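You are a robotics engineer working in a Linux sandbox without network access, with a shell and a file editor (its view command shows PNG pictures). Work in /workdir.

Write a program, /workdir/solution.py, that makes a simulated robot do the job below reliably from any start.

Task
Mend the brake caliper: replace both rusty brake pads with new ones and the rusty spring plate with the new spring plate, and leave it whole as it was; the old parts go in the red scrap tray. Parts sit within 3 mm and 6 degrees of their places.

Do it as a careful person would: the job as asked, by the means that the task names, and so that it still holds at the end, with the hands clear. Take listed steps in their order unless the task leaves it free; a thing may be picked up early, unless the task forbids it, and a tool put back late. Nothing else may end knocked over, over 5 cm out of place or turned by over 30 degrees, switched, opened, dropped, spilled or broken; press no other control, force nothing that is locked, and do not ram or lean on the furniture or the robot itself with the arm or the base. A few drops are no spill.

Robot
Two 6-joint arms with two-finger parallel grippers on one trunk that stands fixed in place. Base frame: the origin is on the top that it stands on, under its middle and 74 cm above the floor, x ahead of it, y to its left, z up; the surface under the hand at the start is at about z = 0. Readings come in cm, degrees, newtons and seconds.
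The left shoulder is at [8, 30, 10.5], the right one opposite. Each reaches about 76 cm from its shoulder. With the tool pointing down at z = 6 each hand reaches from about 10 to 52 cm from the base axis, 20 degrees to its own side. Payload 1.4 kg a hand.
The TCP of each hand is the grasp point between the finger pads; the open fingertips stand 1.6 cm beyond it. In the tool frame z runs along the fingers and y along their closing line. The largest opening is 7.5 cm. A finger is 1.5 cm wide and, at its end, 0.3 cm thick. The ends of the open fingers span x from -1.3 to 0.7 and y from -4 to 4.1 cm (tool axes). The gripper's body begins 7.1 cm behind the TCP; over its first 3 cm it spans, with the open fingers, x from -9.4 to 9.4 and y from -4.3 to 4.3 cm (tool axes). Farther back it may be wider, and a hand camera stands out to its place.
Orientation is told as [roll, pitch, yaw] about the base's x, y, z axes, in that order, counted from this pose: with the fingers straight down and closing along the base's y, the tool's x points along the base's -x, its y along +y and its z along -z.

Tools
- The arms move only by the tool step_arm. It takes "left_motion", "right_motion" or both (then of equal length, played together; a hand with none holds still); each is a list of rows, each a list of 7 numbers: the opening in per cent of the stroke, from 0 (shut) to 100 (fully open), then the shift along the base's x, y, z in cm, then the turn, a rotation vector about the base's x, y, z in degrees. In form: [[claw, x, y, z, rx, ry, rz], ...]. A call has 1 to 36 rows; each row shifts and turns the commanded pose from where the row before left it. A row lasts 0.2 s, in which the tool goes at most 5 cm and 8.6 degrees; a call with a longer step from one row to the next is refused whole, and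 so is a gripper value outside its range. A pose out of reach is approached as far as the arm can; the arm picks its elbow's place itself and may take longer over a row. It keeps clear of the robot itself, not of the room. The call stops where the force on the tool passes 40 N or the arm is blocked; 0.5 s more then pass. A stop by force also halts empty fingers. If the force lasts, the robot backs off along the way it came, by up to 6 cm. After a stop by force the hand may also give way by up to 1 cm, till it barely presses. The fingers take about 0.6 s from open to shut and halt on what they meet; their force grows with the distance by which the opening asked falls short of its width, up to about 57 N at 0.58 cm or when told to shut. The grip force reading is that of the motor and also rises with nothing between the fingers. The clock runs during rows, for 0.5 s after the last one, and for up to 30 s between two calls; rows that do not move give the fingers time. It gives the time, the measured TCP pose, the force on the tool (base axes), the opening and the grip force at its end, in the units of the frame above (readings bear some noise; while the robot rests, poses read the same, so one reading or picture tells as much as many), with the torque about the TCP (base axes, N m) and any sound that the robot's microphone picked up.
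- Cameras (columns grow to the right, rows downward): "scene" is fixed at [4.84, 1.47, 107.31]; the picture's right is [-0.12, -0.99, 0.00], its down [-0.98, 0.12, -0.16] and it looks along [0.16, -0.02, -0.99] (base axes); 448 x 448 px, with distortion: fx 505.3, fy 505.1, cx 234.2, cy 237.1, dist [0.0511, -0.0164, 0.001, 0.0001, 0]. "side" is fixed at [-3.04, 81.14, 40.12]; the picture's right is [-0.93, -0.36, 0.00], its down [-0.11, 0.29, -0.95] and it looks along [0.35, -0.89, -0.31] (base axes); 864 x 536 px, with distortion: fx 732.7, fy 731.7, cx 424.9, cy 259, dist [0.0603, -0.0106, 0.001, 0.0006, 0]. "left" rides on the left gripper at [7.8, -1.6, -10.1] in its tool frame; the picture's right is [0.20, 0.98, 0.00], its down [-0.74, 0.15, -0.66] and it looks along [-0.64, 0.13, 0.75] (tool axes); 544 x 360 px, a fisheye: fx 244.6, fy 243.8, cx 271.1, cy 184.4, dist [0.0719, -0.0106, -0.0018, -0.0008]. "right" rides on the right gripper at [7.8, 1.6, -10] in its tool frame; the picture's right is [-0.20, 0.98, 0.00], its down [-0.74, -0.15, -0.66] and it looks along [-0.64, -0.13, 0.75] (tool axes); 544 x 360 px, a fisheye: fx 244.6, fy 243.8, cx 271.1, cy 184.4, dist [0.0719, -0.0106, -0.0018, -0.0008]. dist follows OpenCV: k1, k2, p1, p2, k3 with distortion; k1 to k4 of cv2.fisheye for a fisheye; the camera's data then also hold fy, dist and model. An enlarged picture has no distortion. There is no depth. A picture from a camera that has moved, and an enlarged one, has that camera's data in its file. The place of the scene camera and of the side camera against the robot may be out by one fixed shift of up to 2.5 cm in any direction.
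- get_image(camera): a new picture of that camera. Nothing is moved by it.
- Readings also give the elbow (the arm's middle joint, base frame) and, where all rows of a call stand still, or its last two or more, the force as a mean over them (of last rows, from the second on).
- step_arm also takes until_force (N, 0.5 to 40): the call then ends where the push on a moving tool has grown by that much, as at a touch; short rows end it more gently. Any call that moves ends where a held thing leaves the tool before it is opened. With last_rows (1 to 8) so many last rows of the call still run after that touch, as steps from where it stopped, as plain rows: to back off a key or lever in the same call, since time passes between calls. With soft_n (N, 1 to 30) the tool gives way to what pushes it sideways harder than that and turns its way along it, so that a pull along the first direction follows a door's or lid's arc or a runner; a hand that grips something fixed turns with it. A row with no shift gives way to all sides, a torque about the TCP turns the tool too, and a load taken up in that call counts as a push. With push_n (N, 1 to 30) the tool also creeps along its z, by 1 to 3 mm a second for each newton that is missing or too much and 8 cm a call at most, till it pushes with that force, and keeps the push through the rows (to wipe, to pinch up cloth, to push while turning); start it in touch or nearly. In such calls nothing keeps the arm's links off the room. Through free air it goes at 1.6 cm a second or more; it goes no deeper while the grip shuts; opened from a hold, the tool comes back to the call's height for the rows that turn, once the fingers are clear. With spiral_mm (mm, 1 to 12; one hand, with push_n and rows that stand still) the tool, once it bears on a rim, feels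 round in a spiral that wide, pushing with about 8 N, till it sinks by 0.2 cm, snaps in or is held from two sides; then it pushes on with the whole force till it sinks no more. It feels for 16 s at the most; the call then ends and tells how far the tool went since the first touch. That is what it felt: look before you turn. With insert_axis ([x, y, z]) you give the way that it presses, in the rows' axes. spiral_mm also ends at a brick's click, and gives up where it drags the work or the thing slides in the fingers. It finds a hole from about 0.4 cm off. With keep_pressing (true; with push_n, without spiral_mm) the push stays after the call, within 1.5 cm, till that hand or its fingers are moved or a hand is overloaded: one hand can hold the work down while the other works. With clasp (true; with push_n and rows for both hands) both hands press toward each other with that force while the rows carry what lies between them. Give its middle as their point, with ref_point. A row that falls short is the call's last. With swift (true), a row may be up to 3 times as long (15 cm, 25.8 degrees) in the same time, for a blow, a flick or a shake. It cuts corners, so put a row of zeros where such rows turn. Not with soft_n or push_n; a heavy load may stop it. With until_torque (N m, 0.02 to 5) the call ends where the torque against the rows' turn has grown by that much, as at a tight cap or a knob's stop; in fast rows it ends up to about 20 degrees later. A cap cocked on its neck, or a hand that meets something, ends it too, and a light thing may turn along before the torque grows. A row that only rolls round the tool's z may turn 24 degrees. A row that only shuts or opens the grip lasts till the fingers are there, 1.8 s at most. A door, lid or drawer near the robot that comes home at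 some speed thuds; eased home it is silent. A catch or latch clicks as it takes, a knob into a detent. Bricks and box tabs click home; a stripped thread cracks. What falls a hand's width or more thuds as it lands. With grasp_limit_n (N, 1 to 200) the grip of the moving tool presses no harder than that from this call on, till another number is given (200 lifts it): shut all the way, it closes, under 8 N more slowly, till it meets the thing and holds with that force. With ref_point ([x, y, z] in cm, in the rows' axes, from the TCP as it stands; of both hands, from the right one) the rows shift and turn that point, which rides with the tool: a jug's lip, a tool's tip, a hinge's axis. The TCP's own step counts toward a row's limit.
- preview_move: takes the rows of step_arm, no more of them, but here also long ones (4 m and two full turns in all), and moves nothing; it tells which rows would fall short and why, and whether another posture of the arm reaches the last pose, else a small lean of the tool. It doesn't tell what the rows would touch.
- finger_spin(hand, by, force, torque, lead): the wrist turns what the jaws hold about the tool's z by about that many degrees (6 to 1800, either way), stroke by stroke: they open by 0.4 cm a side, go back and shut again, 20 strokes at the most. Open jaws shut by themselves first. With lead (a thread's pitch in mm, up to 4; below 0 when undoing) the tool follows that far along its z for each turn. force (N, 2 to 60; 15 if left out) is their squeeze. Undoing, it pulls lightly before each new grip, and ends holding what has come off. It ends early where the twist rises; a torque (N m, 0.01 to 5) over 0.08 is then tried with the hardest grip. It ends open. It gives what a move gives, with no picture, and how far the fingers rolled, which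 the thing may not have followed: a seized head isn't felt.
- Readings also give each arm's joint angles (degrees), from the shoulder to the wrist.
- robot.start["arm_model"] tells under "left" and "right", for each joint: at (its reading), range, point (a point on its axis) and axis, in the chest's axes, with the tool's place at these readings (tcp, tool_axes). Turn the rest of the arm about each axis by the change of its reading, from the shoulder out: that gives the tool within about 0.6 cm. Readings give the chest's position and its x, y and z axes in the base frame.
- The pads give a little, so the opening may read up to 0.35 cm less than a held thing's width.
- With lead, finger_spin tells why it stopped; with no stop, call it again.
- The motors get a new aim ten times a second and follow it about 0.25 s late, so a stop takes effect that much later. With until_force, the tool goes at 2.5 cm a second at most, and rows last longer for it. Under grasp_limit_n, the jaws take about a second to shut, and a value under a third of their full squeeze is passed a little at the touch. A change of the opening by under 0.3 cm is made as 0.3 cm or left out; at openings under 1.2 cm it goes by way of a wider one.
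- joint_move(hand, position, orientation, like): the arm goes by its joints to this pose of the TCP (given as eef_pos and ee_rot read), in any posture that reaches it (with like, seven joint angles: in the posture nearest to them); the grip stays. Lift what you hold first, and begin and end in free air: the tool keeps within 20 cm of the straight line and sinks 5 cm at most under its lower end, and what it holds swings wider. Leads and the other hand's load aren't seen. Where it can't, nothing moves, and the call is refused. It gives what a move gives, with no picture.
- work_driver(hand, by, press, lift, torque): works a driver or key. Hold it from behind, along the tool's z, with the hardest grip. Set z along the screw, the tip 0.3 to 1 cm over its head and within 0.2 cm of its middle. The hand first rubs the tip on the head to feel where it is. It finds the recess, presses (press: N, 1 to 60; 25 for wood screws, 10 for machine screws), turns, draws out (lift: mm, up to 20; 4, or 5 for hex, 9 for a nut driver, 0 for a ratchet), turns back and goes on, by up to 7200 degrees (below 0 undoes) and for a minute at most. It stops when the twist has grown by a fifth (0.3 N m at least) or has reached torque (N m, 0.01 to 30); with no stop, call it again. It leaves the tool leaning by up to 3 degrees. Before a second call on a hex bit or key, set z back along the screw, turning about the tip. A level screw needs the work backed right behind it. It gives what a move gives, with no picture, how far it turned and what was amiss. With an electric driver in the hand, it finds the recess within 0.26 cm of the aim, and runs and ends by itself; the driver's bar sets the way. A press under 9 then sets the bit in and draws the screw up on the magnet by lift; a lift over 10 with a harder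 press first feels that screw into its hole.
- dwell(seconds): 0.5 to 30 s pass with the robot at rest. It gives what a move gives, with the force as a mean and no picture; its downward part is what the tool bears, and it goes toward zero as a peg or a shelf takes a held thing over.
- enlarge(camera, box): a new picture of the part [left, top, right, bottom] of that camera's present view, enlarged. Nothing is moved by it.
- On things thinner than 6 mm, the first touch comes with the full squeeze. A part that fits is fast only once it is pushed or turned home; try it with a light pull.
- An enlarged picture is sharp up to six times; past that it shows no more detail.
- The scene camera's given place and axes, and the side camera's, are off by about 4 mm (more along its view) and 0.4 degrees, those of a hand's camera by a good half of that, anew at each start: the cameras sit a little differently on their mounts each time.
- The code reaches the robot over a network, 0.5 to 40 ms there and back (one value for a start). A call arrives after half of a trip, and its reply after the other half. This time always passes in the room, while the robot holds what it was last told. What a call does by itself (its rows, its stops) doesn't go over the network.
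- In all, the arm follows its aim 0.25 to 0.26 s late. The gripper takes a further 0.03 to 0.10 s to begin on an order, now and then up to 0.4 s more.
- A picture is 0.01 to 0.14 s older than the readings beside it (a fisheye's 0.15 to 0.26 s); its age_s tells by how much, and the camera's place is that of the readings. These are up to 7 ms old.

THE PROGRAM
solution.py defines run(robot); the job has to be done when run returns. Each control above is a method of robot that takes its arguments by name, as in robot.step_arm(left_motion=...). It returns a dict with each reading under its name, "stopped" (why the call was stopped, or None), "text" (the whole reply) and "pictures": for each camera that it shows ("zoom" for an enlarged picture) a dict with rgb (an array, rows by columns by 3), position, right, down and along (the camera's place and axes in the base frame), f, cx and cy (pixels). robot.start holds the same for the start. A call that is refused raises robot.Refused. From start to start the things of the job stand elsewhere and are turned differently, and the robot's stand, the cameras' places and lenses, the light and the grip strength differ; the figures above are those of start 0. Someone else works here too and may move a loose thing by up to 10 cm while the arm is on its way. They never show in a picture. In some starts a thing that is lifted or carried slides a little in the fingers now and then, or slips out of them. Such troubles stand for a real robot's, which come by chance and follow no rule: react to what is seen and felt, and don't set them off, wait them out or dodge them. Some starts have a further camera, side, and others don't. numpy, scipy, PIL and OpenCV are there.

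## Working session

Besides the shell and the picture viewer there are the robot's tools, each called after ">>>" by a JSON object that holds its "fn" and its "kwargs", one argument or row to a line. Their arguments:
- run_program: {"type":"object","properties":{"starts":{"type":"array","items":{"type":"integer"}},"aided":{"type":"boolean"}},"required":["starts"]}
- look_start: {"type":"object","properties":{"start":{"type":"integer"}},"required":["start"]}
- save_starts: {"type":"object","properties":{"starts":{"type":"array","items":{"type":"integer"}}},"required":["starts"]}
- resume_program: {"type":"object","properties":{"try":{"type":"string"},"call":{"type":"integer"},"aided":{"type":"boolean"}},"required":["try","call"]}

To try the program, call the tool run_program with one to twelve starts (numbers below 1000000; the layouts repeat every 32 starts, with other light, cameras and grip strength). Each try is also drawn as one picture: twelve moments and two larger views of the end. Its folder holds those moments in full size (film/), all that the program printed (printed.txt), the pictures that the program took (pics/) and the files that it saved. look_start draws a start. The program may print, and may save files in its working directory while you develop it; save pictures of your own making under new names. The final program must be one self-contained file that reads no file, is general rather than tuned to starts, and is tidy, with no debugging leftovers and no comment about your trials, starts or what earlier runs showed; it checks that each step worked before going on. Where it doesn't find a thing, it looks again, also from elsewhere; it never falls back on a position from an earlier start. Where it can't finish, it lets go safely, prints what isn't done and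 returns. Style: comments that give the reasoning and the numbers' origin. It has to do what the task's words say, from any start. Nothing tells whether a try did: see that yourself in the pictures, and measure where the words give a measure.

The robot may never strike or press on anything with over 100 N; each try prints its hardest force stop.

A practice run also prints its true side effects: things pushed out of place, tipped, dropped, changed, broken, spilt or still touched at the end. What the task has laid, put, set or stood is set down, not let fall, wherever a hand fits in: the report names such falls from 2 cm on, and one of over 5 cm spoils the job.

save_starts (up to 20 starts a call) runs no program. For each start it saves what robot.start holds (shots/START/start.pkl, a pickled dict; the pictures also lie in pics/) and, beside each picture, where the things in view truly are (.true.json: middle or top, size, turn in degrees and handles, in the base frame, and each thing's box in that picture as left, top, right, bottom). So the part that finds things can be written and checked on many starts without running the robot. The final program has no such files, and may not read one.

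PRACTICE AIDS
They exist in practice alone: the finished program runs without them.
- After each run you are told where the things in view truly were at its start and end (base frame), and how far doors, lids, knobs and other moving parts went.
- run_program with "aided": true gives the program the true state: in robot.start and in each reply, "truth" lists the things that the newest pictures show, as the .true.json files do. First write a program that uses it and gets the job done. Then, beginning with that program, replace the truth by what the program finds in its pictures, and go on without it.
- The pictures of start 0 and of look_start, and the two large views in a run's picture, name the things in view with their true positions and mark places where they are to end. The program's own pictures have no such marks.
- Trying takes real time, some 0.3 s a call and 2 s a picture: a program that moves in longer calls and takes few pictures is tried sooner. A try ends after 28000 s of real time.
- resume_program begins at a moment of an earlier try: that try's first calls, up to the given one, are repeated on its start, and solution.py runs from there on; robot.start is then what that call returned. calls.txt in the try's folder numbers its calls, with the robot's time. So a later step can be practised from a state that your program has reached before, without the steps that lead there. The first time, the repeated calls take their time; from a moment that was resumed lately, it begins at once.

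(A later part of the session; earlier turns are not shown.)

```bash
cd /workdir && cat src/k_job.py; echo ==========OLD; cat dev/old/src_ctx4/k_job.py
```

```text
# ---------------------------------------------------------------------------
# The job
# ---------------------------------------------------------------------------

ROLLS = (0, 10, -10, 20, -20, 30, -30)  # a pin is round, so the hand may stand at any of these turns about it


class Job(Hand):
    def __init__(self, robot):
        caliper = Thing("caliper", CALIPER, YELLOW)
        self.tray, self.holder = Thing("tray", TRAY, RED), Thing("pad holder", HOLDER, BLUE)
        self.pins = [Pin("pin", PIN, STEEL, caliper, T, T) for T in PIN_SEATS]
        self.old = [Spring("rusty spring plate", OLD_SPRING, RUST, caliper, SPRING_SEAT, SPRING_SEAT)]
        self.old += [Pad("rusty pad", OLD_PAD, RUST, caliper, T, T) for T in PAD_SEATS]
        self.pads = [Pad("new pad", NEW_PAD, BLUE, self.holder, *Ts) for Ts in zip(HOLDER_SEATS, PAD_SEATS)]
        self.spring = Spring("new spring plate", NEW_SPRING, STEEL, seat=SPRING_SEAT)
        things = [caliper, self.tray, self.holder, *self.pins, *self.old, *self.pads, self.spring]
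        self.both = [Eyes(robot, side, things) for side in ("left", "right")]
        self.robot, self.todo = robot, []

    def begin(self):
        """Get both arms out of the view, find the caliper, and give the work to the arm that is nearer to it."""
        for eyes in self.both:
            eyes.arm.travel([eyes.plan.raised(eyes.arm.q, 27)], 5)
            eyes.park()
        for eyes, other in (self.both, self.both[::-1]):
            eyes.plan.fixed.append((arm_shape(other.arm), np.eye(4)))
        for eyes in self.both:
            if eyes.caliper.T is None:
                with contextlib.suppress(Trouble):
                    eyes.seek(eyes.caliper)
                eyes.park()
        if eyes.caliper.T is None:
            raise Trouble("not found: caliper")
        self.__dict__.update(min(self.both, key=lambda e: norm(e.arm.real.base - e.caliper.middle())).__dict__)
        self.calibrate()
        self.seek(self.tray, self.holder, self.spring, least=len(self.stands) + 2)

    # -- in the caliper

    def seated(self, part):
        """Look from where the hand is whether a part sits in its seat, and note where it is if it is near by."""
        seat = self.caliper.T @ part.seat
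        sizes = [1.0, 0.05, 0.05, 0.5, 0.5, 0.5] if part.shape is PIN else [0.15, 0.15, 0.3, 1.5, 1.5, 1.5]
        part.put(seat, self.caliper)
        fit = self.fit(self.picture(part, 1.0), part, 0.5, doubt(sizes, pose(part.shape.middle)))
        if fit.score < SEEN:
            return False
        off = gap(seat @ pose(part.shape.middle), fit.T @ pose(part.shape.middle))
        if norm(off[:3]) > 0.35 or norm(off[3:]) > 5:
            part.put(fit.T, self.caliper)
            return False
        return True

    def suited(self, part):
        """The grasps with which the arm reaches all along a part's way in and out."""
        seat = self.caliper.T @ part.seat
        return [g for g in part.proper if self.plan.allows([move(z=z) @ seat @ g.T for z in (0, part.lift)],
                                                           g.opening, self.things, margin=4)]

    def draw(self, part):
        """Lift a pad or a spring plate out of the caliper."""
        grasp = first(self.suited(part), f"reach the {part.name}")
        self.arm.opening = grasp.opening
        self.plan.go(self.plan.eased(move(z=4.5) @ part.T @ grasp.T))
        self.sight_caliper()
        self.close_on(part, grasp, 2.6 * UP)
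        self.rise(max(part.lift, 5.5))

    def fit_pad(self, pad):
        arm, plan = self.arm, self.plan
        self.take_up(pad, self.suited(pad))
        plan.go(self.at(self.caliper.T @ pad.seat @ move(-0.6, 0, 7.4)))
        self.sight_caliper()
        self.sight_held()
        seat = self.caliper.T @ pad.seat
        # In between the bridges, well clear of the wall; then along the wall past the disc's top; then down freely.
        start = self.at(seat @ move(-0.6, 0, 7.0))
        arm.settle(start, 0.1, apply(plan.grip, (0, 0, 0)))
        if not arm.push(start, -2.5 * UP, 0.5, 0.35):
            raise Trouble("a new pad caught on a bridge")
        arm.push(self.at(seat @ move(-0.6, 0, 4.5)), 0.85 * seat[:3, 0], 0.45, 1.0)
        if not arm.push(self.at(seat @ move(0.25, 0, 4.5)), -1.8 * UP, 0.6, 0.4):
            raise Trouble("a new pad caught on the disc")
        arm.push(self.at(seat @ move(-0.1, 0, 2.7)), -2.8 * UP, 0.6, 0.4)
        self.leave(pad, 2.4, 4.5 * UP)

    def fit_spring(self, spring):
        arm, plan = self.arm, self.plan
        self.take_up(spring, self.suited(spring))

        def over(x, z, roll):
            T = self.caliper.T @ SPRING_SEAT @ move(x, 0, z)
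            return plan.eased(self.at(T @ turn(y=roll)), T[:3, 3], self.caliper.T[:3, 0])

        plan.go(over(0.35, 5.8, -14))
        self.sight_caliper()
        self.sight_held()
        # It has 0.1 cm of play between the pads' tabs. So it is rolled, goes in with its low side first,
        # and is laid against that tab before the high side follows.
        arm.settle(over(0.35, 5.4, -14), 0.1, apply(plan.grip, (0, 0, 0)))
        for x, z, roll in [(0.35, 4.9, -14), (0.35, 4.35, -14), (0, 4.35, -14), (-0.35, 4.35, -14), (-0.35, 3.85, -14),
                           (-0.3, 3.35, -14), (-0.1, 2.8, -7), (0, 2.2, 0), (0, 1.6, 0), (0, 1.1, 0), (0, 0.5, 0), (0, -0.1, 0)]:
            goal = over(x, z, roll)
            arm.play([arm.angles(goal)])
            if arm.T[2, 3] - goal[2, 3] > 0.4 and z > 0:
                raise Trouble("the new spring plate caught")
        self.leave(spring, 2.8, 5 * UP)

    def leave(self, part, opening, way):
        """Let go of a part that has gone down into its seat, and see that it sits there."""
        if apply(inv(self.caliper.T @ part.seat), self.held_pose()[:3, 3])[2] > 0.7:
            raise Trouble(f"the {part.name} did not go all the way in")
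        part.put(self.caliper.T @ part.seat, self.caliper)
        self.let_go(opening, way)
        if not self.seated(part):
            raise Trouble(f"the {part.name} does not sit right")

    def take_up(self, part, wanted):
        if self.plan.held is not part:
            self.draw(part) if part.carrier is self.caliper else self.fetch(part, wanted)

    # -- pins

    def pull_pin(self, pin):
        arm, plan = self.arm, self.plan
        options = [Grasp(turn(x=roll) @ g.T, g.thickness, g.opening)
                   for g in grasps((1.4, 0, 0), 0.9, (0,), (10, 15, 20), 2 * HEAD_RADIUS, 3.0) for roll in ROLLS]
        grasp = first((g for g in options if plan.allows([pin.T @ M @ g.T for M in (move(), move(0.5, 0, 5), move(11))],
                                                         g.opening, [pin], room=0.1, margin=10)), "reach a pin")
        up = unit((pin.T @ grasp.T)[:3, 2] * (1, 1, 1))
        arm.opening = grasp.opening
==========OLD
# ---------------------------------------------------------------------------
# The job
# ---------------------------------------------------------------------------

PIN_REST = move(z=HEAD_RADIUS) @ turn(y=-2.8)  # a pin lies on the rim of its head and the end of its shaft


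class Job(Hand):
    def __init__(self, arm, things):
        super().__init__(arm, things)

    def calibrate(self):
        views = [(18, 0, 22, 0), (15, -50, 25, 15), (13, -95, 28, 0), (13, -40, 45, -15), (13, 40, 45, 15),
                 (13, 95, 28, 0), (13, 50, 25, -20), (11, 0, 15, 0), (12, 0, 25, 30), (12, 0, 25, -30)]
        good = 0
        for view in views:
            T = self.plan.vantage(apply(self.caliper.T, (0, 0, 5)), *view)
            if T is not None:
                self.plan.go(T)
                good += self.sight_caliper([3, 1.5, 1.5, 1.2, 0.6][min(good, 4)])
        if good < 6:
            raise Trouble("the arm could not be calibrated on the caliper")

    # -- pins

    def pull_pin(self, pin, seat):
        arm, plan = self.arm, self.plan
        lean, roll = first(((lean, roll) for lean in (10, 15, 20) for roll in (0, 10, -10, 20, -20, 30, -30)
                            if plan.allows([self.caliper.T @ seat @ turn(x=roll) @ M @ pin_grasp(lean, 0.9)
                                            for M in (move(), move(0.5, 0, 5), move(11))], 3, [pin], room=0.1, margin=10)),
                           "reach a pin")
        grasp, arm.opening = pin_grasp(lean, 0.9), 3.0
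        pin.T = self.caliper.T @ seat @ turn(x=roll)
        plan.go(pin.T @ move(0.5, 0, 5) @ grasp)
        self.sight_caliper()
        self.close_on(pin, grasp, pin.T[:3, :3] @ (0.2, 0, 2.0), 2 * HEAD_RADIUS)
        start, out = arm.T, self.caliper.T[:3, 0]
        gone, _ = arm.drive(start[:3, :3], (0, 0, 0.7), out, 4.5, 6.0)
        if gone < 3:
            raise Trouble("a pin is stuck")
        arm.glide(pose(10.5 * out) @ start)
        self.sight_held(range(-24, 25, 8))

    def lay_pin(self, pin):
        arm, plan = self.arm, self.plan
        spots = [pose((*arm.real.base[:2], 0)) @ turn(z=bearing) @ move(r) @ PIN_REST
                 for r in (26, 30, 34) for bearing in range(-80, 81, 8)]
        obstacles = plan.obstacles()

        def merit(T):
            P = apply(T, pin.points)
            if P[:, 0].min() < 12:
                return -np.inf
            return distance(P, np.zeros(len(P)), obstacles, 6) - 0.05 * norm(T[:2, 3] - self.caliper.T[:2, 3])

        def reaches(T):
            return plan.allows([move(z=z) @ T @ pin_grasp(lean, 0.5) for lean in (8, 30) for z in (1, 5)], 3, margin=6)

        spot = first(filter(reaches, sorted(spots, key=merit, reverse=True)), "lay a pin down")
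        goal = self.at(spot)
        goal = move(z=max(0.15 - apply(goal, FINGER_POINTS[0])[:, 2].min(), 0.05)) @ goal
        plan.go(move(z=3) @ goal)
        arm.settle(move(z=1) @ goal, 0.15)
        arm.push(move(z=1) @ goal, -UP, 1.0, 0.4)
        self.let_go(2.5, 5 * UP)
        pin.T = spot
        self.sight(pin, 1.5)

    def take_pin(self, pin):
        arm, plan = self.arm, self.plan
        grasp, arm.opening = turn(y=2.8) @ pin_grasp(10, 0.5), 3.0
        plan.go(move(z=4) @ pin.T @ grasp)
        if not self.sight(pin, 1.0):
            raise Trouble("a pin is not where it was")
        self.close_on(pin, grasp, 1.6 * UP, 2 * HEAD_RADIUS)
        arm.glide(move(z=3) @ arm.T)

    def fit_pin(self, pin, seat):
        arm, plan = self.arm, self.plan
        roll = first((roll for roll in (0, 10, -10, 20, -20, 30, -30)
                      if plan.allows([self.at(self.caliper.T @ seat @ turn(x=roll) @ M)
                                      for M in (move(), move(0.5, 0, 5), move(11))], 3, room=0.05, margin=10)),
                     "put a pin in")
        seat = seat @ turn(x=roll)
        plan.go(self.at(self.caliper.T @ seat @ move(3, 0, 5)))
        self.sight_caliper()
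        seat, inward = self.caliper.T @ seat, -self.caliper.T[:3, 0]
        arm.glide(self.at(seat @ move(SHAFT + 2, 0, 3)), self.at(seat @ move(SHAFT + 1.5)))
        for aside, up in [(0, 0), (0, 0.35), (0, -0.35), (0.3, 0), (-0.3, 0), (0, 0.7), (0, -0.7)]:
            start = self.at(seat @ move(SHAFT + 0.7, aside, up))
            arm.settle(start, 0.1, apply(plan.grip, (-SHAFT, 0, 0)))
            if arm.push(start, 2.4 * inward, 0.6, 0.6):
                break
        else:
            raise Trouble("a pin did not find its hole")
        arm.push(self.at(seat @ move(SHAFT - 1.7)), (SHAFT - 1.7) * inward, 0.7, 0.9)
        left = (inv(seat) @ self.held_pose())[0, 3]
        R, point = self.at(seat)[:3, :3], apply(plan.grip, (1.4, 0, 0))
        gone, force = arm.drive(R, point, inward, left + 0.5, 6.0)
        for _ in range(2):
            arm.bear(R, 0.85 * force * inward, point)
        arm.bear(R, 2 * inward, point)
        self.let_go(3.0, seat[:3, :3] @ (0.5, 0, 5))
        pin.T = seat

    # -- the old parts

    def take_old(self, thing, seat, grasps, opening, thickness, lift):
        arm, plan = self.arm, self.plan
        thing.T = self.caliper.T @ seat
        grasp = first((g for g in grasps if plan.allows([move(z=z) @ thing.T @ g for z in (0, lift)], opening,
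                                                        self.things, margin=5)), f"reach the {thing.name}")
        arm.opening = opening
        above = move(z=4.5) @ thing.T @ grasp
        plan.go(plan.eased(above, above[:3, 3]))
        self.sight_caliper()
        self.close_on(thing, grasp, 2.6 * UP, thickness)
        if not arm.push(arm.T, lift * UP, 0.8, 0.7):
            raise Trouble(f"the {thing.name} is stuck")

    def take_old_spring(self, spring):
        grasps = [spring_grasp(yaw, lean) for lean in (18, 22, 14) for yaw in (0, 180)]
        self.take_old(spring, SPRING_SEAT, grasps, 2.8, HANDLE_WIDTH, 2.4)
        out = self.at(self.caliper.T @ SPRING_SEAT @ move(z=5.5))
        self.arm.glide(self.plan.eased(out, apply(self.caliper.T, (0, 0, 12.7)), self.caliper.T[:3, 0]))

    def take_old_pad(self, pad, seat):
        grasps = [pad_grasp(yaw, lean) for lean in (20, 25, 15, 30) for yaw in (90, -90)]
        self.take_old(pad, seat, grasps, 2.4, PAD_PLATE, 7.4)

    def berths(self, thing, tilts, opening, level, obstacles):
        """Ways to lay the held thing in the tray: (as let go, as it comes to lie).

        The pads go to the far wall, where the tipped hand clears the rim, and the spring plate to the near one.
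        """
        tray, base, options = self.tray, self.arm.real.base, []
        for yaw, (tilt, lying) in itertools.product(range(0, 360, 15), tilts):
            turned_to = turn(z=yaw) @ turn(y=lying)
            P, inside = apply(turned_to, thing.shape.corners)[:, :2], np.subtract(TRAY_INSIDE, 0.7)
            for x, y in itertools.product(*np.linspace(-inside - P.min(0), inside - P.max(0), 8).T):
                end = resting(thing.shape, tray.T @ move(x, y) @ turned_to, level)
                far = norm((apply(end, thing.shape.middle) - base)[:2]) * (1 if lying else -1)
                options.append((0.2 * abs((yaw + 45) % 90 - 45) + abs(tilt - lying) - far, len(options), end, tilt - lying))
        for _, _, end, tip in sorted(options):
            start = resting(thing.shape, end @ turn(y=tip), level + 0.05)
            goal, P = self.at(start), apply(end, thing.points)
            if (goal[:2, 2] @ unit(goal[:2, 3] - base[:2]) > 0.2 and distance(P, np.zeros(len(P)), obstacles, 0.5) >= 0.5
                    and self.plan.allows([goal, move(z=4) @ goal], opening, room=0.4, margin=8)):
                yield start, end

    def scrap(self, thing):
        arm, plan = self.arm, self.plan
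        if thing.shape is OLD_PAD:
            tilts, opening = [(s * a, s * 90) for a in (52, 44) for s in (1, -1)], STROKE
        else:
            tilts, opening = [(s * a, 0) for a in (0, 15, 30) for s in (1, -1)][1:], 3.5
        start, end = first(self.berths(thing, tilts, opening, TRAY_FLOOR, plan.obstacles(self.tray)), "lay a part in the tray")
        goal = self.at(start)
        plan.go(move(z=4) @ goal)
        self.sight_held()
        goal = self.at(start)
        arm.settle(move(z=1.5) @ goal, 0.25)
        arm.push(move(z=1.5) @ goal, -1.5 * UP, 0.5, 0.4)
        self.let_go(opening, -3.5 * arm.T[:3, 2] + 1.5 * UP)
        thing.T = end

    # -- the new parts

    def take_new(self, thing, seat, grasps, opening, thickness, lift):
        arm, plan = self.arm, self.plan
        seat = self.caliper.T @ seat
        poses = [thing.T, thing.T @ turn(z=180)] if thing.shape is NEW_SPRING else [thing.T]
        thing.T, grasp = first(((T, g) for g in grasps for T in poses
                                if plan.allows([T @ g, T @ g @ move(z=-5), move(z=3) @ T @ g], opening, [thing])
                                and plan.allows([move(z=z) @ seat @ g for z in (0, lift)], opening, self.things)),
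                               f"reach the {thing.name}")
        arm.opening = opening
        plan.go(thing.T @ grasp @ move(z=-5))
        if not self.sight(thing, 1.0):
            raise Trouble(f"the {thing.name} is not where it was")
        self.close_on(thing, grasp, -2.6 * (thing.T @ grasp)[:3, 2], thickness)
        if not arm.push(arm.T, 3 * UP, 1.0, 0.7):
            raise Trouble(f"the {thing.name} is stuck")

    def take_new_pad(self, pad, seat):
        grasps = [pad_grasp(yaw, lean) for lean in (20, 25, 15, 30, 10) for yaw in (90, -90)]
        self.take_new(pad, seat, grasps, 2.6, PAD_PLATE, 7.2)

    def take_new_spring(self, spring):
        grasps = [spring_grasp(yaw, lean) for lean in (18, 22, 14) for yaw in (0, 180)]
        self.take_new(spring, SPRING_SEAT, grasps, 3.6, HANDLE_WIDTH, 2.4)

    def fit_pad(self, pad, seat):
        arm, plan = self.arm, self.plan
        plan.go(self.at(self.caliper.T @ seat @ move(-0.6, 0, 7.4)))
        self.sight_caliper()
        self.sight_held()
        seat = self.caliper.T @ seat
        start = self.at(seat @ move(-0.6, 0, 7.0))
        arm.settle(start, 0.1, apply(plan.grip, (0, 0, 0)))
        if not arm.push(start, -2.5 * UP, 0.5, 0.35):
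            raise Trouble("a new pad caught on a bridge")
        arm.push(self.at(seat @ move(-0.6, 0, 4.5)), 0.85 * seat[:3, 0], 0.45, 1.0)
        if not arm.push(self.at(seat @ move(0.25, 0, 4.5)), -1.8 * UP, 0.6, 0.4):
            raise Trouble("a new pad caught on the disc")
        if not arm.push(self.at(seat @ move(-0.1, 0, 2.7)), -2.8 * UP, 0.6, 0.4):
            raise Trouble("a new pad caught in the pocket")
        self.let_go(2.4, 4.5 * UP)
        pad.T = seat

    def fit_spring(self, spring):
        arm, plan = self.arm, self.plan
        way = self.caliper.T[:3, 0]

        def over(x, z, roll):
            T = self.caliper.T @ SPRING_SEAT @ move(x, 0, z)
            return plan.eased(self.at(T @ turn(y=roll)), T[:3, 3], way)

        plan.go(over(0.35, 5.8, -14))
        self.sight_caliper()
        self.sight_held()
        arm.settle(over(0.35, 5.4, -14), 0.1, apply(plan.grip, (0, 0, 0)))
        for x, z, roll in [(0.35, 4.9, -14), (0.35, 4.35, -14), (0, 4.35, -14), (-0.35, 4.35, -14), (-0.35, 3.85, -14),
                           (-0.3, 3.35, -14), (-0.1, 2.8, -7), (0, 2.2, 0), (0, 1.6, 0), (0, 1.1, 0), (0, 0.5, 0), (0, -0.1, 0)]:
            goal = over(x, z, roll)
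            arm.play([arm.angles(goal)])
            if arm.T[2, 3] - goal[2, 3] > 0.35:
                raise Trouble("the new spring plate caught")
        self.let_go(2.8, 5 * UP)
        spring.T = self.caliper.T @ SPRING_SEAT
```

```bash
cd /workdir && cat dev/dbg.py dev/aid.py dev/mock.py dev/lib.py dev/mk.sh dev/mont.py; cat dev/old/src_ctx4/j_hand.py
```

```text
# ---- development only: overlays of all fits, and a log
import os, pickle, time, sys
from PIL import Image
np.set_printoptions(precision=2,suppress=True,linewidth=200)
DBG=dict(n=0,calls=0,job=None,f=None)
_NAMES={id(globals()[n]):n for n in 'CALIPER HOLDER TRAY PIN OLD_PAD NEW_PAD OLD_SPRING NEW_SPRING PALM'.split()}
_NAMES.update({id(FINGERS[0]):'FINGERS[0]',id(FINGERS[1]):'FINGERS[1]'})
def log(*a):
    with open('log.txt','a') as f: print(*a,file=f)
def overlay(pic,shape,T,others=(),name='',img=None,col=(0,255,0)):
    e=Edges(pic,shape,inv(pic.T)@T,[(s,inv(pic.T)@M) for s,M in others],1200)
    im=pic.rgb.copy() if img is None else img
    for u in e.uv: im[int(round(u[1])),int(round(u[0]))]=col
    return im
def savefit(pic,shape,f,others,guess=None,**kw):
    DBG['n']+=1; n=f'f{DBG["n"]:03d}_{_NAMES.get(id(shape),"x")}'; im=overlay(pic,shape,f.T,others)
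    cv2.putText(im,f'{n} {f.score:.2f} {f.count}',(4,14),0,.5,(255,0,255),1); Image.fromarray(im).save(n+'.jpg',quality=92)
    p=dict(pic.__dict__); p['_features']={}; p['rgb']=cv2.imencode('.png',pic.rgb)[1]
    pickle.dump(dict(pic=p,shape=_NAMES.get(id(shape)),T=f.T,guess=guess,others=[(_NAMES.get(id(s)),M) for s,M in others],**kw),open(n+'.pkl','wb'))
    return n
_fit=Hand.fit
def fit(self,pic,thing,slack,prior,guess=None):
    f=_fit(self,pic,thing,slack,prior,guess); g=thing.T if guess is None else guess
    n=savefit(pic,thing.shape,f,self.around(thing),g,slack=slack,prior=prior,tool=self.arm.T,width=self.arm.width)
    log(' ',n,'%.2f'%f.score,f.count,gap(np.eye(4),inv(g)@f.T),'sd',np.sqrt(np.diag(f.spread))); return f
Hand.fit=fit
_take=Arm.take
def take(self,reply):
    _take(self,reply)
    if reply is self.robot.start: return
    for l in reply.get('text','').split('\n'):
        k=l.split(':')[0]
        if not (k.startswith(('left_','right_','left joints','right joints','clock','chest','picture')) or not l.strip()) and 'camera' not in l: log('   >>',l[:260])
Arm.take=take
_play=Arm.play
def play(self,path,rest=0,effort=np.zeros(6)):
    who,who2,F=DBG['who']
    try: _play(self,path,rest,effort)
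    finally:
        j=DBG['job']
        if j is not None and self is j.arm and j.caliper.T is not None:
            C=j.caliper.T; R=C[:3,:3]; d=gap(self.real.forward(path[-1]),self.T); ex=''
            if who=='bear': ex='F %.1f'%norm(F)
            p=apply(inv(C),(self.T@j.plan.grip if j.plan.held else self.T)[:3,3])
            log('   ',who2[:9].ljust(9),who[:6].ljust(6),'H' if j.plan.held else 'T',p,'e',d[:3]@R,np.round(d[3:]@R,1),'f',np.round(self.force@R),'w',self.width,ex)
Arm.play=play
_learn=Arm.learn
def learn(self,pic,fit,m):
    ok=_learn(self,pic,fit,m)
    if not ok: log('  REJECTED')
    return ok
Arm.learn=learn
REC=dict(moves=[],views=[]); _play2=Arm.play; _learn2=Arm.learn
def play(self,path,rest=0,effort=np.zeros(6)):
    j=DBG['job']; r0=self.reading.copy(); q0=self.q.copy(); k=1+(sys._getframe(1).f_code.co_name=='sail'); DBG['who']=(sys._getframe(k).f_code.co_name,sys._getframe(k+1).f_code.co_name,sys._getframe(k).f_locals.get('force'))
    _play2(self,path,rest,effort)
    if j is not None and self is j.arm:
        REC['moves'].append(dict(who=DBG['who'],r0=r0,q0=q0,path=np.array(path),aim=self.chain.solve(self.aim,self.reading)[0],reading=self.reading.copy(),q=self.q.copy(),effort=effort,drift=self.drift.copy(),held=j.plan.held and j.plan.held.name,grip=j.plan.grip,burden=self.burden,rest=rest))
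Arm.play=play
def learn(self,pic,fit,m):
    REC['views'].append(dict(n=len(REC['moves']),reading=self.reading.copy(),seen=inv(pic.T)@fit.T,spread=fit.spread,score=fit.score,mark=m,held=DBG['job'].plan.held and DBG['job'].plan.held.name))
    st={k:v for k,v in self.robot.start.items() if k!='pictures'}; p=dict(self.robot.start['pictures'][self.side]); p['rgb']=np.zeros((360,544,3),np.uint8)[::1]; st['pictures']={self.side:p}
    REC.update(start=st,side=self.side,error=self.error); return _learn2(self,pic,fit,m)
Arm.learn=learn
def dump(): pickle.dump(REC,open('rec.pkl','wb'))
def truth_pose(truth,name,k=0):
    t=[x for x in truth if x['name']==name][k]; return flat(t['centre'][0],t['centre'][1],t['yaw'])
def aided_job(robot,cls,tr):
    C=truth_pose(tr,'rusty spring plate'); H=truth_pose(tr,'pad holder')
    cal=Thing('caliper',CALIPER,C); pins=[Thing('pin',PIN,C@M) for M in PIN_SEATS]; old=[Thing('old pad',OLD_PAD,C@M) for M in PAD_SEATS]
    ospr=Thing('old spring',OLD_SPRING,C@SPRING_SEAT); holder=Thing('holder',HOLDER,H); new=[Thing('new pad',NEW_PAD,H@M) for M in HOLDER_SEATS]
    spr=Thing('new spring',NEW_SPRING,truth_pose(tr,'new spring plate')); tray=Thing('tray',TRAY,C@move(31.5,3.5))
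    side='left' if C[1,3]>0 else 'right'; arm=Arm(robot,side); arm.error[MARK]=(*C[:2,3],yaw_of(C))
    j=cls(arm,[cal,*pins,*old,ospr,holder,*new,spr,tray]); j.tray=tray; j.pins,j.old,j.ospr,j.new,j.spr,j.holder=pins,old,ospr,new,spr,holder
    idle=Arm(robot,'right' if side=='left' else 'left'); P=Planner(idle,[]); s=1 if side=='right' else -1
    idle.travel([P.raised(idle.q,26),idle.chain.solve(tool((6+22*np.cos(.9),s*(30+22*np.sin(.9)),28),s*52,30))[0]],7)
    j.plan.fixed=[(robot_shape(idle),np.eye(4))]
    arm.travel([j.plan.raised(arm.q,19)],5)
    return j
def sequence(j):
    st=[('calibrate',j.calibrate,())]
    for p,M in zip(j.pins,PIN_SEATS): st+=[('pull',j.pull_pin,(p,M)),('lay',j.lay_pin,(p,))]
    st+=[('ospr',j.take_old_spring,(j.ospr,)),('scrap',j.scrap,(j.ospr,))]
    for p,M in zip(j.old,PAD_SEATS): st+=[('opad',j.take_old_pad,(p,M)),('scrap',j.scrap,(p,))]
    for p,M in zip(j.new,PAD_SEATS): st+=[('npad',j.take_new_pad,(p,M)),('fitpad',j.fit_pad,(p,M))]
    st+=[('nspr',j.take_new_spring,(j.spr,)),('fitspr',j.fit_spring,(j.spr,))]
    for p,M in zip(j.pins,PIN_SEATS): st+=[('takepin',j.take_pin,(p,)),('fitpin',j.fit_pin,(p,M))]
    return st
def run(robot):
    j=aided_job(robot,Job,robot.start['truth']); DBG['job']=j
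    for n,f,a in sequence(j):
        log('=====',n,DBG['calls'])
        try: f(*a)
        except Trouble as e:
            print('TROUBLE',n,e)
            if 'not where' in str(e) and n=='nspr':
                t=robot.get_image(camera='scene')['truth']+robot.get_image(camera=j.arm.side)['truth']; j.spr.T=truth_pose(t,'new spring plate')
                try: f(*a); continue
                except Trouble as e: print('TROUBLE',n,e)
            dump(); return
    j.arm.travel([j.plan.raised(j.arm.q,24)],5); print('done'); dump()
exec(open('/workdir/dev/lib.py').read())
exec(open('/workdir/dev/aid.py').read())
from scipy.spatial.transform import Rotation
class Mock:
    def __init__(s,k):
        s.start=pickle.load(open(f'/workdir/shots/{k}/start.pkl','rb')); s.T={h:read_pose(s.start,h) for h in('left','right')}; s.w=7.5; s.path=[]; s.rows=0; s.calls=0; s.thick=None; s.ch={h:Chain(s.start,h) for h in s.T}; s.q={h:s.ch[h].home for h in s.T}
    def reply(s):
        r=dict(stopped=None,text='')
        for h,T in s.T.items(): r.update({h+'_eef_pos':T[:3,3],h+'_ee_rot':Rotation.from_matrix(T[:3,:3]@DOWN).as_euler('xyz',degrees=True),h+'_finger_gap':s.w,h+'_ft_force':[0,0,0],h+'_joint angles':np.insert(s.q[h],2,0)})
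        return r
    def step_arm(s,**k):
        s.calls+=1
        for h in s.T:
            for r in k.get(h+'_motion',[]): s.T[h]=nudge(s.T[h],np.array(r[1:])); s.w=max(r[0]*.075,s.thick or 0); s.path.append((h,s.T[h])); s.rows+=1; s.q[h]=s.ch[h].solve(s.T[h],s.q[h])[0]
        return s.reply()
LAG=LAG*0; YIELD=YIELD*0; FLEX=FLEX*0
def _drive(self,R,point,way,length,force): self.glide(pose(way*min(length,4))@self.T); return 4,10
Arm.drive=_drive; Arm.bend=lambda s,q,e:np.zeros(6)
class MJ(Job):
    def sight_caliper(s,*a): return True
    def sight(s,*a): return True
    def sight_held(s,*a): return True
    def close_on(s,t,g,w,th): s.arm.robot.thick=th-.1; super().close_on(t,g,w,th)
def box(x):
    a,b,c=x['size']
    if x['name']=='leaflet': return Shape(placed(plate(GREY,(-21,21),[(-9.7,0),(9.7,0),(9.7,26.5)]),np.eye(4))),flat(*x['centre'][:2],x['yaw'])
    return Shape(block(GREY,(-a/2,a/2),(-b/2,b/2),(0,c))),flat(*x['centre'][:2],x['yaw'])
if __name__=='__main__':
  for k in map(int,sys.argv[1:]):
    r=Mock(k); tr=all_truth(k); j=aided_job(r,MJ,list(tr.values())); t0=time.time(); out=[]
    ob={n:box(tr[n]) for n in ['leaflet','caliper cleaner aerosol','pad paste tub','caliper brush'] if n in tr}
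    for n,f,a in sequence(j):
        r.path=[]; t1=time.time()
        try: f(*a)
        except Trouble as e:
            import traceback; out.append(f'{n}:{e} @'+','.join(f'{x.name}:{x.lineno}' for x in traceback.extract_tb(e.__traceback__)[1:3])); j.plan.held=None
            if a: a[0].T=None
            if n not in('scrap','nspr','npad','fitpad','fitspr'): break
            continue
        except (TypeError,ValueError,AttributeError): continue
        if time.time()-t1>8: out.append(f'{n} slow {time.time()-t1:.0f}')
        if n=='scrap': out.append('%s'%np.round(apply(inv(j.tray.T),a[0].middle())[:2]))
        q=None
        for h,T in r.path:
            q=j.arm.real.solve(T,q)[0]; Tt,jt,ax=j.arm.real.walk(q); P=np.vstack([apply(T,np.vstack([PALM_POINTS,*FINGER_POINTS])),jt[3:5]]); rad=np.r_[np.zeros(len(P)-2),4.5,4.5]
            for on,o in ob.items():
                d=distance(P,rad,[o],3)
                if d<3: out.append(f'{n} near {on[:9]} {d:.1f}')
    seen={}
    for o in out: key=o.rsplit(' ',1)[0] if 'near' in o else o; seen[key]=min(seen.get(key,o),o,key=lambda v:float(v.rsplit(' ',1)[1]) if 'near' in v else 0)
    print(k,'%.0fs'%(time.time()-t0),r.calls,r.rows,list(seen.values()),flush=True)
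import glob,pickle,sys,time,json,os
from PIL import Image
for _f in sorted(glob.glob('/workdir/src/*.py')): exec(compile(open(_f).read(),_f,'exec'))
np.set_printoptions(precision=2,suppress=True,linewidth=170)
def draw(pic,shape,T,others=(),scale=1,img=None,count=2500,col=(0,255,0)):
    e=Edges(pic,shape,T,others,count)
    im=cv2.resize(pic.rgb,None,fx=scale,fy=scale,interpolation=cv2.INTER_CUBIC) if img is None else img
    for u in (e.uv+.5)*scale-.5: im[int(round(u[1])),int(round(u[0]))]=col
    return im
def mont(ims,cols,out='/workdir/dev/m.png'):
    w=max(i.shape[1] for i in ims);h=max(i.shape[0] for i in ims)
    W=np.zeros((h*((len(ims)+cols-1)//cols),w*cols,3),np.uint8)
    for j,i in enumerate(ims): W[(j//cols)*h:(j//cols)*h+i.shape[0],(j%cols)*w:(j%cols)*w+i.shape[1]]=i
    Image.fromarray(W).save(out)
def true_pose(truth,name,k=0):
    t=[x for x in truth if x['name']==name][k]
    return flat(t['centre'][0],t['centre'][1],t['yaw'])
def all_truth(k):
    tr={}
    for f in sorted(glob.glob(f'/workdir/shots/{k}/pics/*.true.json')):
        for x in json.load(open(f))['things']: tr[x['name']]=x
    return tr
DBG=dict(calls=0); log=lambda *a:None
def loadfit(f):
    d=pickle.load(open(f,'rb')); p=Picture.__new__(Picture); p.__dict__=d['pic']
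    if p.rgb.ndim<3: p.rgb=cv2.imdecode(p.rgb,1)
    d['pic']=p; d['shape']=eval(d['shape']); d['others']=[(eval(n),M) for n,M in d['others'] if n]; return d
#!/bin/bash
cd /workdir; cat "$@" > solution.py; python3 -m py_compile solution.py
import sys
from PIL import Image
# usage: mont.py out cols scale files...
out,cols,scale=sys.argv[1],int(sys.argv[2]),float(sys.argv[3])
ims=[Image.open(f).convert('RGB') for f in sys.argv[4:]]
ims=[i.resize((int(i.width*scale),int(i.height*scale)),Image.LANCZOS) for i in ims]
w=max(i.width for i in ims);h=max(i.height for i in ims)
rows=(len(ims)+cols-1)//cols
W=Image.new('RGB',(w*cols,h*rows))
for j,i in enumerate(ims): W.paste(i,((j%cols)*w,(j//cols)*h))
W.save(out)
# ---------------------------------------------------------------------------
# Taking hold and letting go
# ---------------------------------------------------------------------------

TIP = 1.6  # the fingertips stand this far beyond the TCP
WEIGHTS = {PIN: 0.3, OLD_SPRING: 0.4, NEW_SPRING: 0.4, OLD_PAD: 2.5, NEW_PAD: 2.5}  # N, from the arm's sag
UP = np.array([0.0, 0.0, 1.0])


def pin_grasp(lean, depth):
    """The tool in a pin's frame: on the head, with the shaft under the camera and the tips 'depth' past the axis."""
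    return tool((1.4, 0, 0), 0, lean) @ move(z=depth - TIP)


def pad_grasp(yaw, lean):
    """On the faces of a pad's tab, down to the height of the ears."""
    return tool((-PAD_PLATE / 2, 0, PAD_HEIGHT - 2.2), yaw, lean) @ move(z=-TIP)


def spring_grasp(yaw, lean):
    """On the handle. At a lean near 18 degrees the flared fingers have room between the pads' tabs."""
    return tool((0, 0, HANDLE_HEIGHT - 1.5), yaw, lean) @ move(z=-TIP)


def resting(shape, T, level):
    """Pose T, lifted or lowered until the shape touches that level."""
    return move(z=level - apply(T, shape.corners)[:, 2].min()) @ T


def first(options, what):
    for option in options:
        return option
    raise Trouble(f"there is no room to {what}")


class Hand:
    """The working arm, with what it knows of the things around it."""

    def __init__(self, arm, things):
        self.arm, self.things, self.caliper = arm, things, things[0]
        self.plan = Planner(arm, things)

    # -- seeing

    def around(self, thing):
        """All else that may show in a picture of the thing."""
        if self.plan.held:
            self.plan.held.T = self.arm.T @ self.plan.grip
        others = [(t.shape, t.T) for t in self.things if t is not thing and t.T is not None]
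        return others + hand_shapes(self.arm.T, self.arm.width)

    def picture(self, thing, margin=0.0):
        self.around(thing)
        box = block(GREY, *zip(thing.shape.low - margin, thing.shape.high + margin))[0][1]
        return self.arm.picture(apply(thing.T, box if margin else thing.shape.corners))

    def fit(self, pic, thing, slack, prior, guess=None):
        return Fit(pic, thing.shape, thing.T if guess is None else guess, self.around(thing), slack, prior)

    def sight_caliper(self, slack=0.25):
        """Set the arm's calibration right by a look at the caliper."""
        pic = self.picture(self.caliper, slack if slack > 1 else 0)
        fit = self.fit(pic, self.caliper, slack, doubt([slack] * 3 + [3 * slack] * 3, move(z=6)))
        if fit.score < 0.3 or fit.count < 200 or not self.arm.learn(pic, fit, True):
            return False
        change = flat(*self.arm.error[MARK]) @ inv(self.caliper.T)
        for thing in self.things:
            if thing.T is not None:
                thing.T = change @ thing.T
        return True

    def sight(self, thing, slack, turn_slack=8.0):
        """Set right the place of a thing that rests on something; tells whether it is there."""
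        pic = self.picture(thing, slack)
        level = inv(thing.T) @ pose(thing.middle())
        fit = self.fit(pic, thing, slack, doubt([slack, slack, 0.12, 0.4, 0.4, turn_slack], level))
        if fit.score < 0.3:
            return False
        thing.T = fit.T
        return True

    def sight_held(self, turns=(0,)):
        """Set right how the held thing lies in the fingers, between which it can slide and swivel."""
        thing, pinch = self.plan.held, move(z=1.0)
        pic = self.picture(thing, 0.5)
        prior = doubt([0.3, 0.03, 0.3, 0.2, 5, 0.2], inv(self.plan.grip) @ pinch)
        guesses = [self.arm.T @ pinch @ turn(y=angle) @ inv(pinch) @ self.plan.grip for angle in turns]
        fit = max((self.fit(pic, thing, 0.25, prior, guess) for guess in guesses), key=lambda f: f.score)
        if fit.score > 0.3:
            self.plan.grip = inv(self.arm.T) @ fit.T
        return fit.score > 0.3

    # -- holding

    def at(self, T):
        """The tool's pose that has the held thing at T."""
        return T @ inv(self.plan.grip)

    def held_pose(self):
        return self.arm.T @ self.plan.grip

    def close_on(self, thing, grasp, way, thickness):
        """Come in to a grasp from the shift 'way' off it, and shut."""
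        goal = thing.T @ grasp
        self.arm.settle(pose(way) @ goal, 0.12)
        if not self.arm.push(self.arm.T, goal[:3, 3] - self.arm.T[:3, 3], 1.5, 0.4):
            raise Trouble(f"the fingers met something at the {thing.name}")
        self.arm.jaws(0)
        if not thickness - 0.35 < self.arm.width < thickness + 0.15:  # the finger pads give a little
            raise Trouble(f"the fingers missed the {thing.name}")
        # Shutting centres the thing and lays its faces on the fingers; the rest of the miss stays.
        off = gap(np.eye(4), inv(self.arm.T) @ goal) * (1, 0, 1, 0, 1, 0)
        self.plan.held, self.plan.grip = thing, twist(off) @ inv(grasp)
        self.arm.burden = WEIGHTS[thing.shape], apply(self.plan.grip, thing.shape.middle)

    def let_go(self, opening, way):
        """Open and draw back by the shift 'way'."""
        thing = self.plan.held
        thing.T, self.plan.held = self.held_pose(), None
        self.arm.burden = 0.0, np.zeros(3)
        self.arm.jaws(opening)
        end = pose(way) @ self.arm.T
        self.arm.glide(self.plan.eased(end, end[:3, 3]))
```

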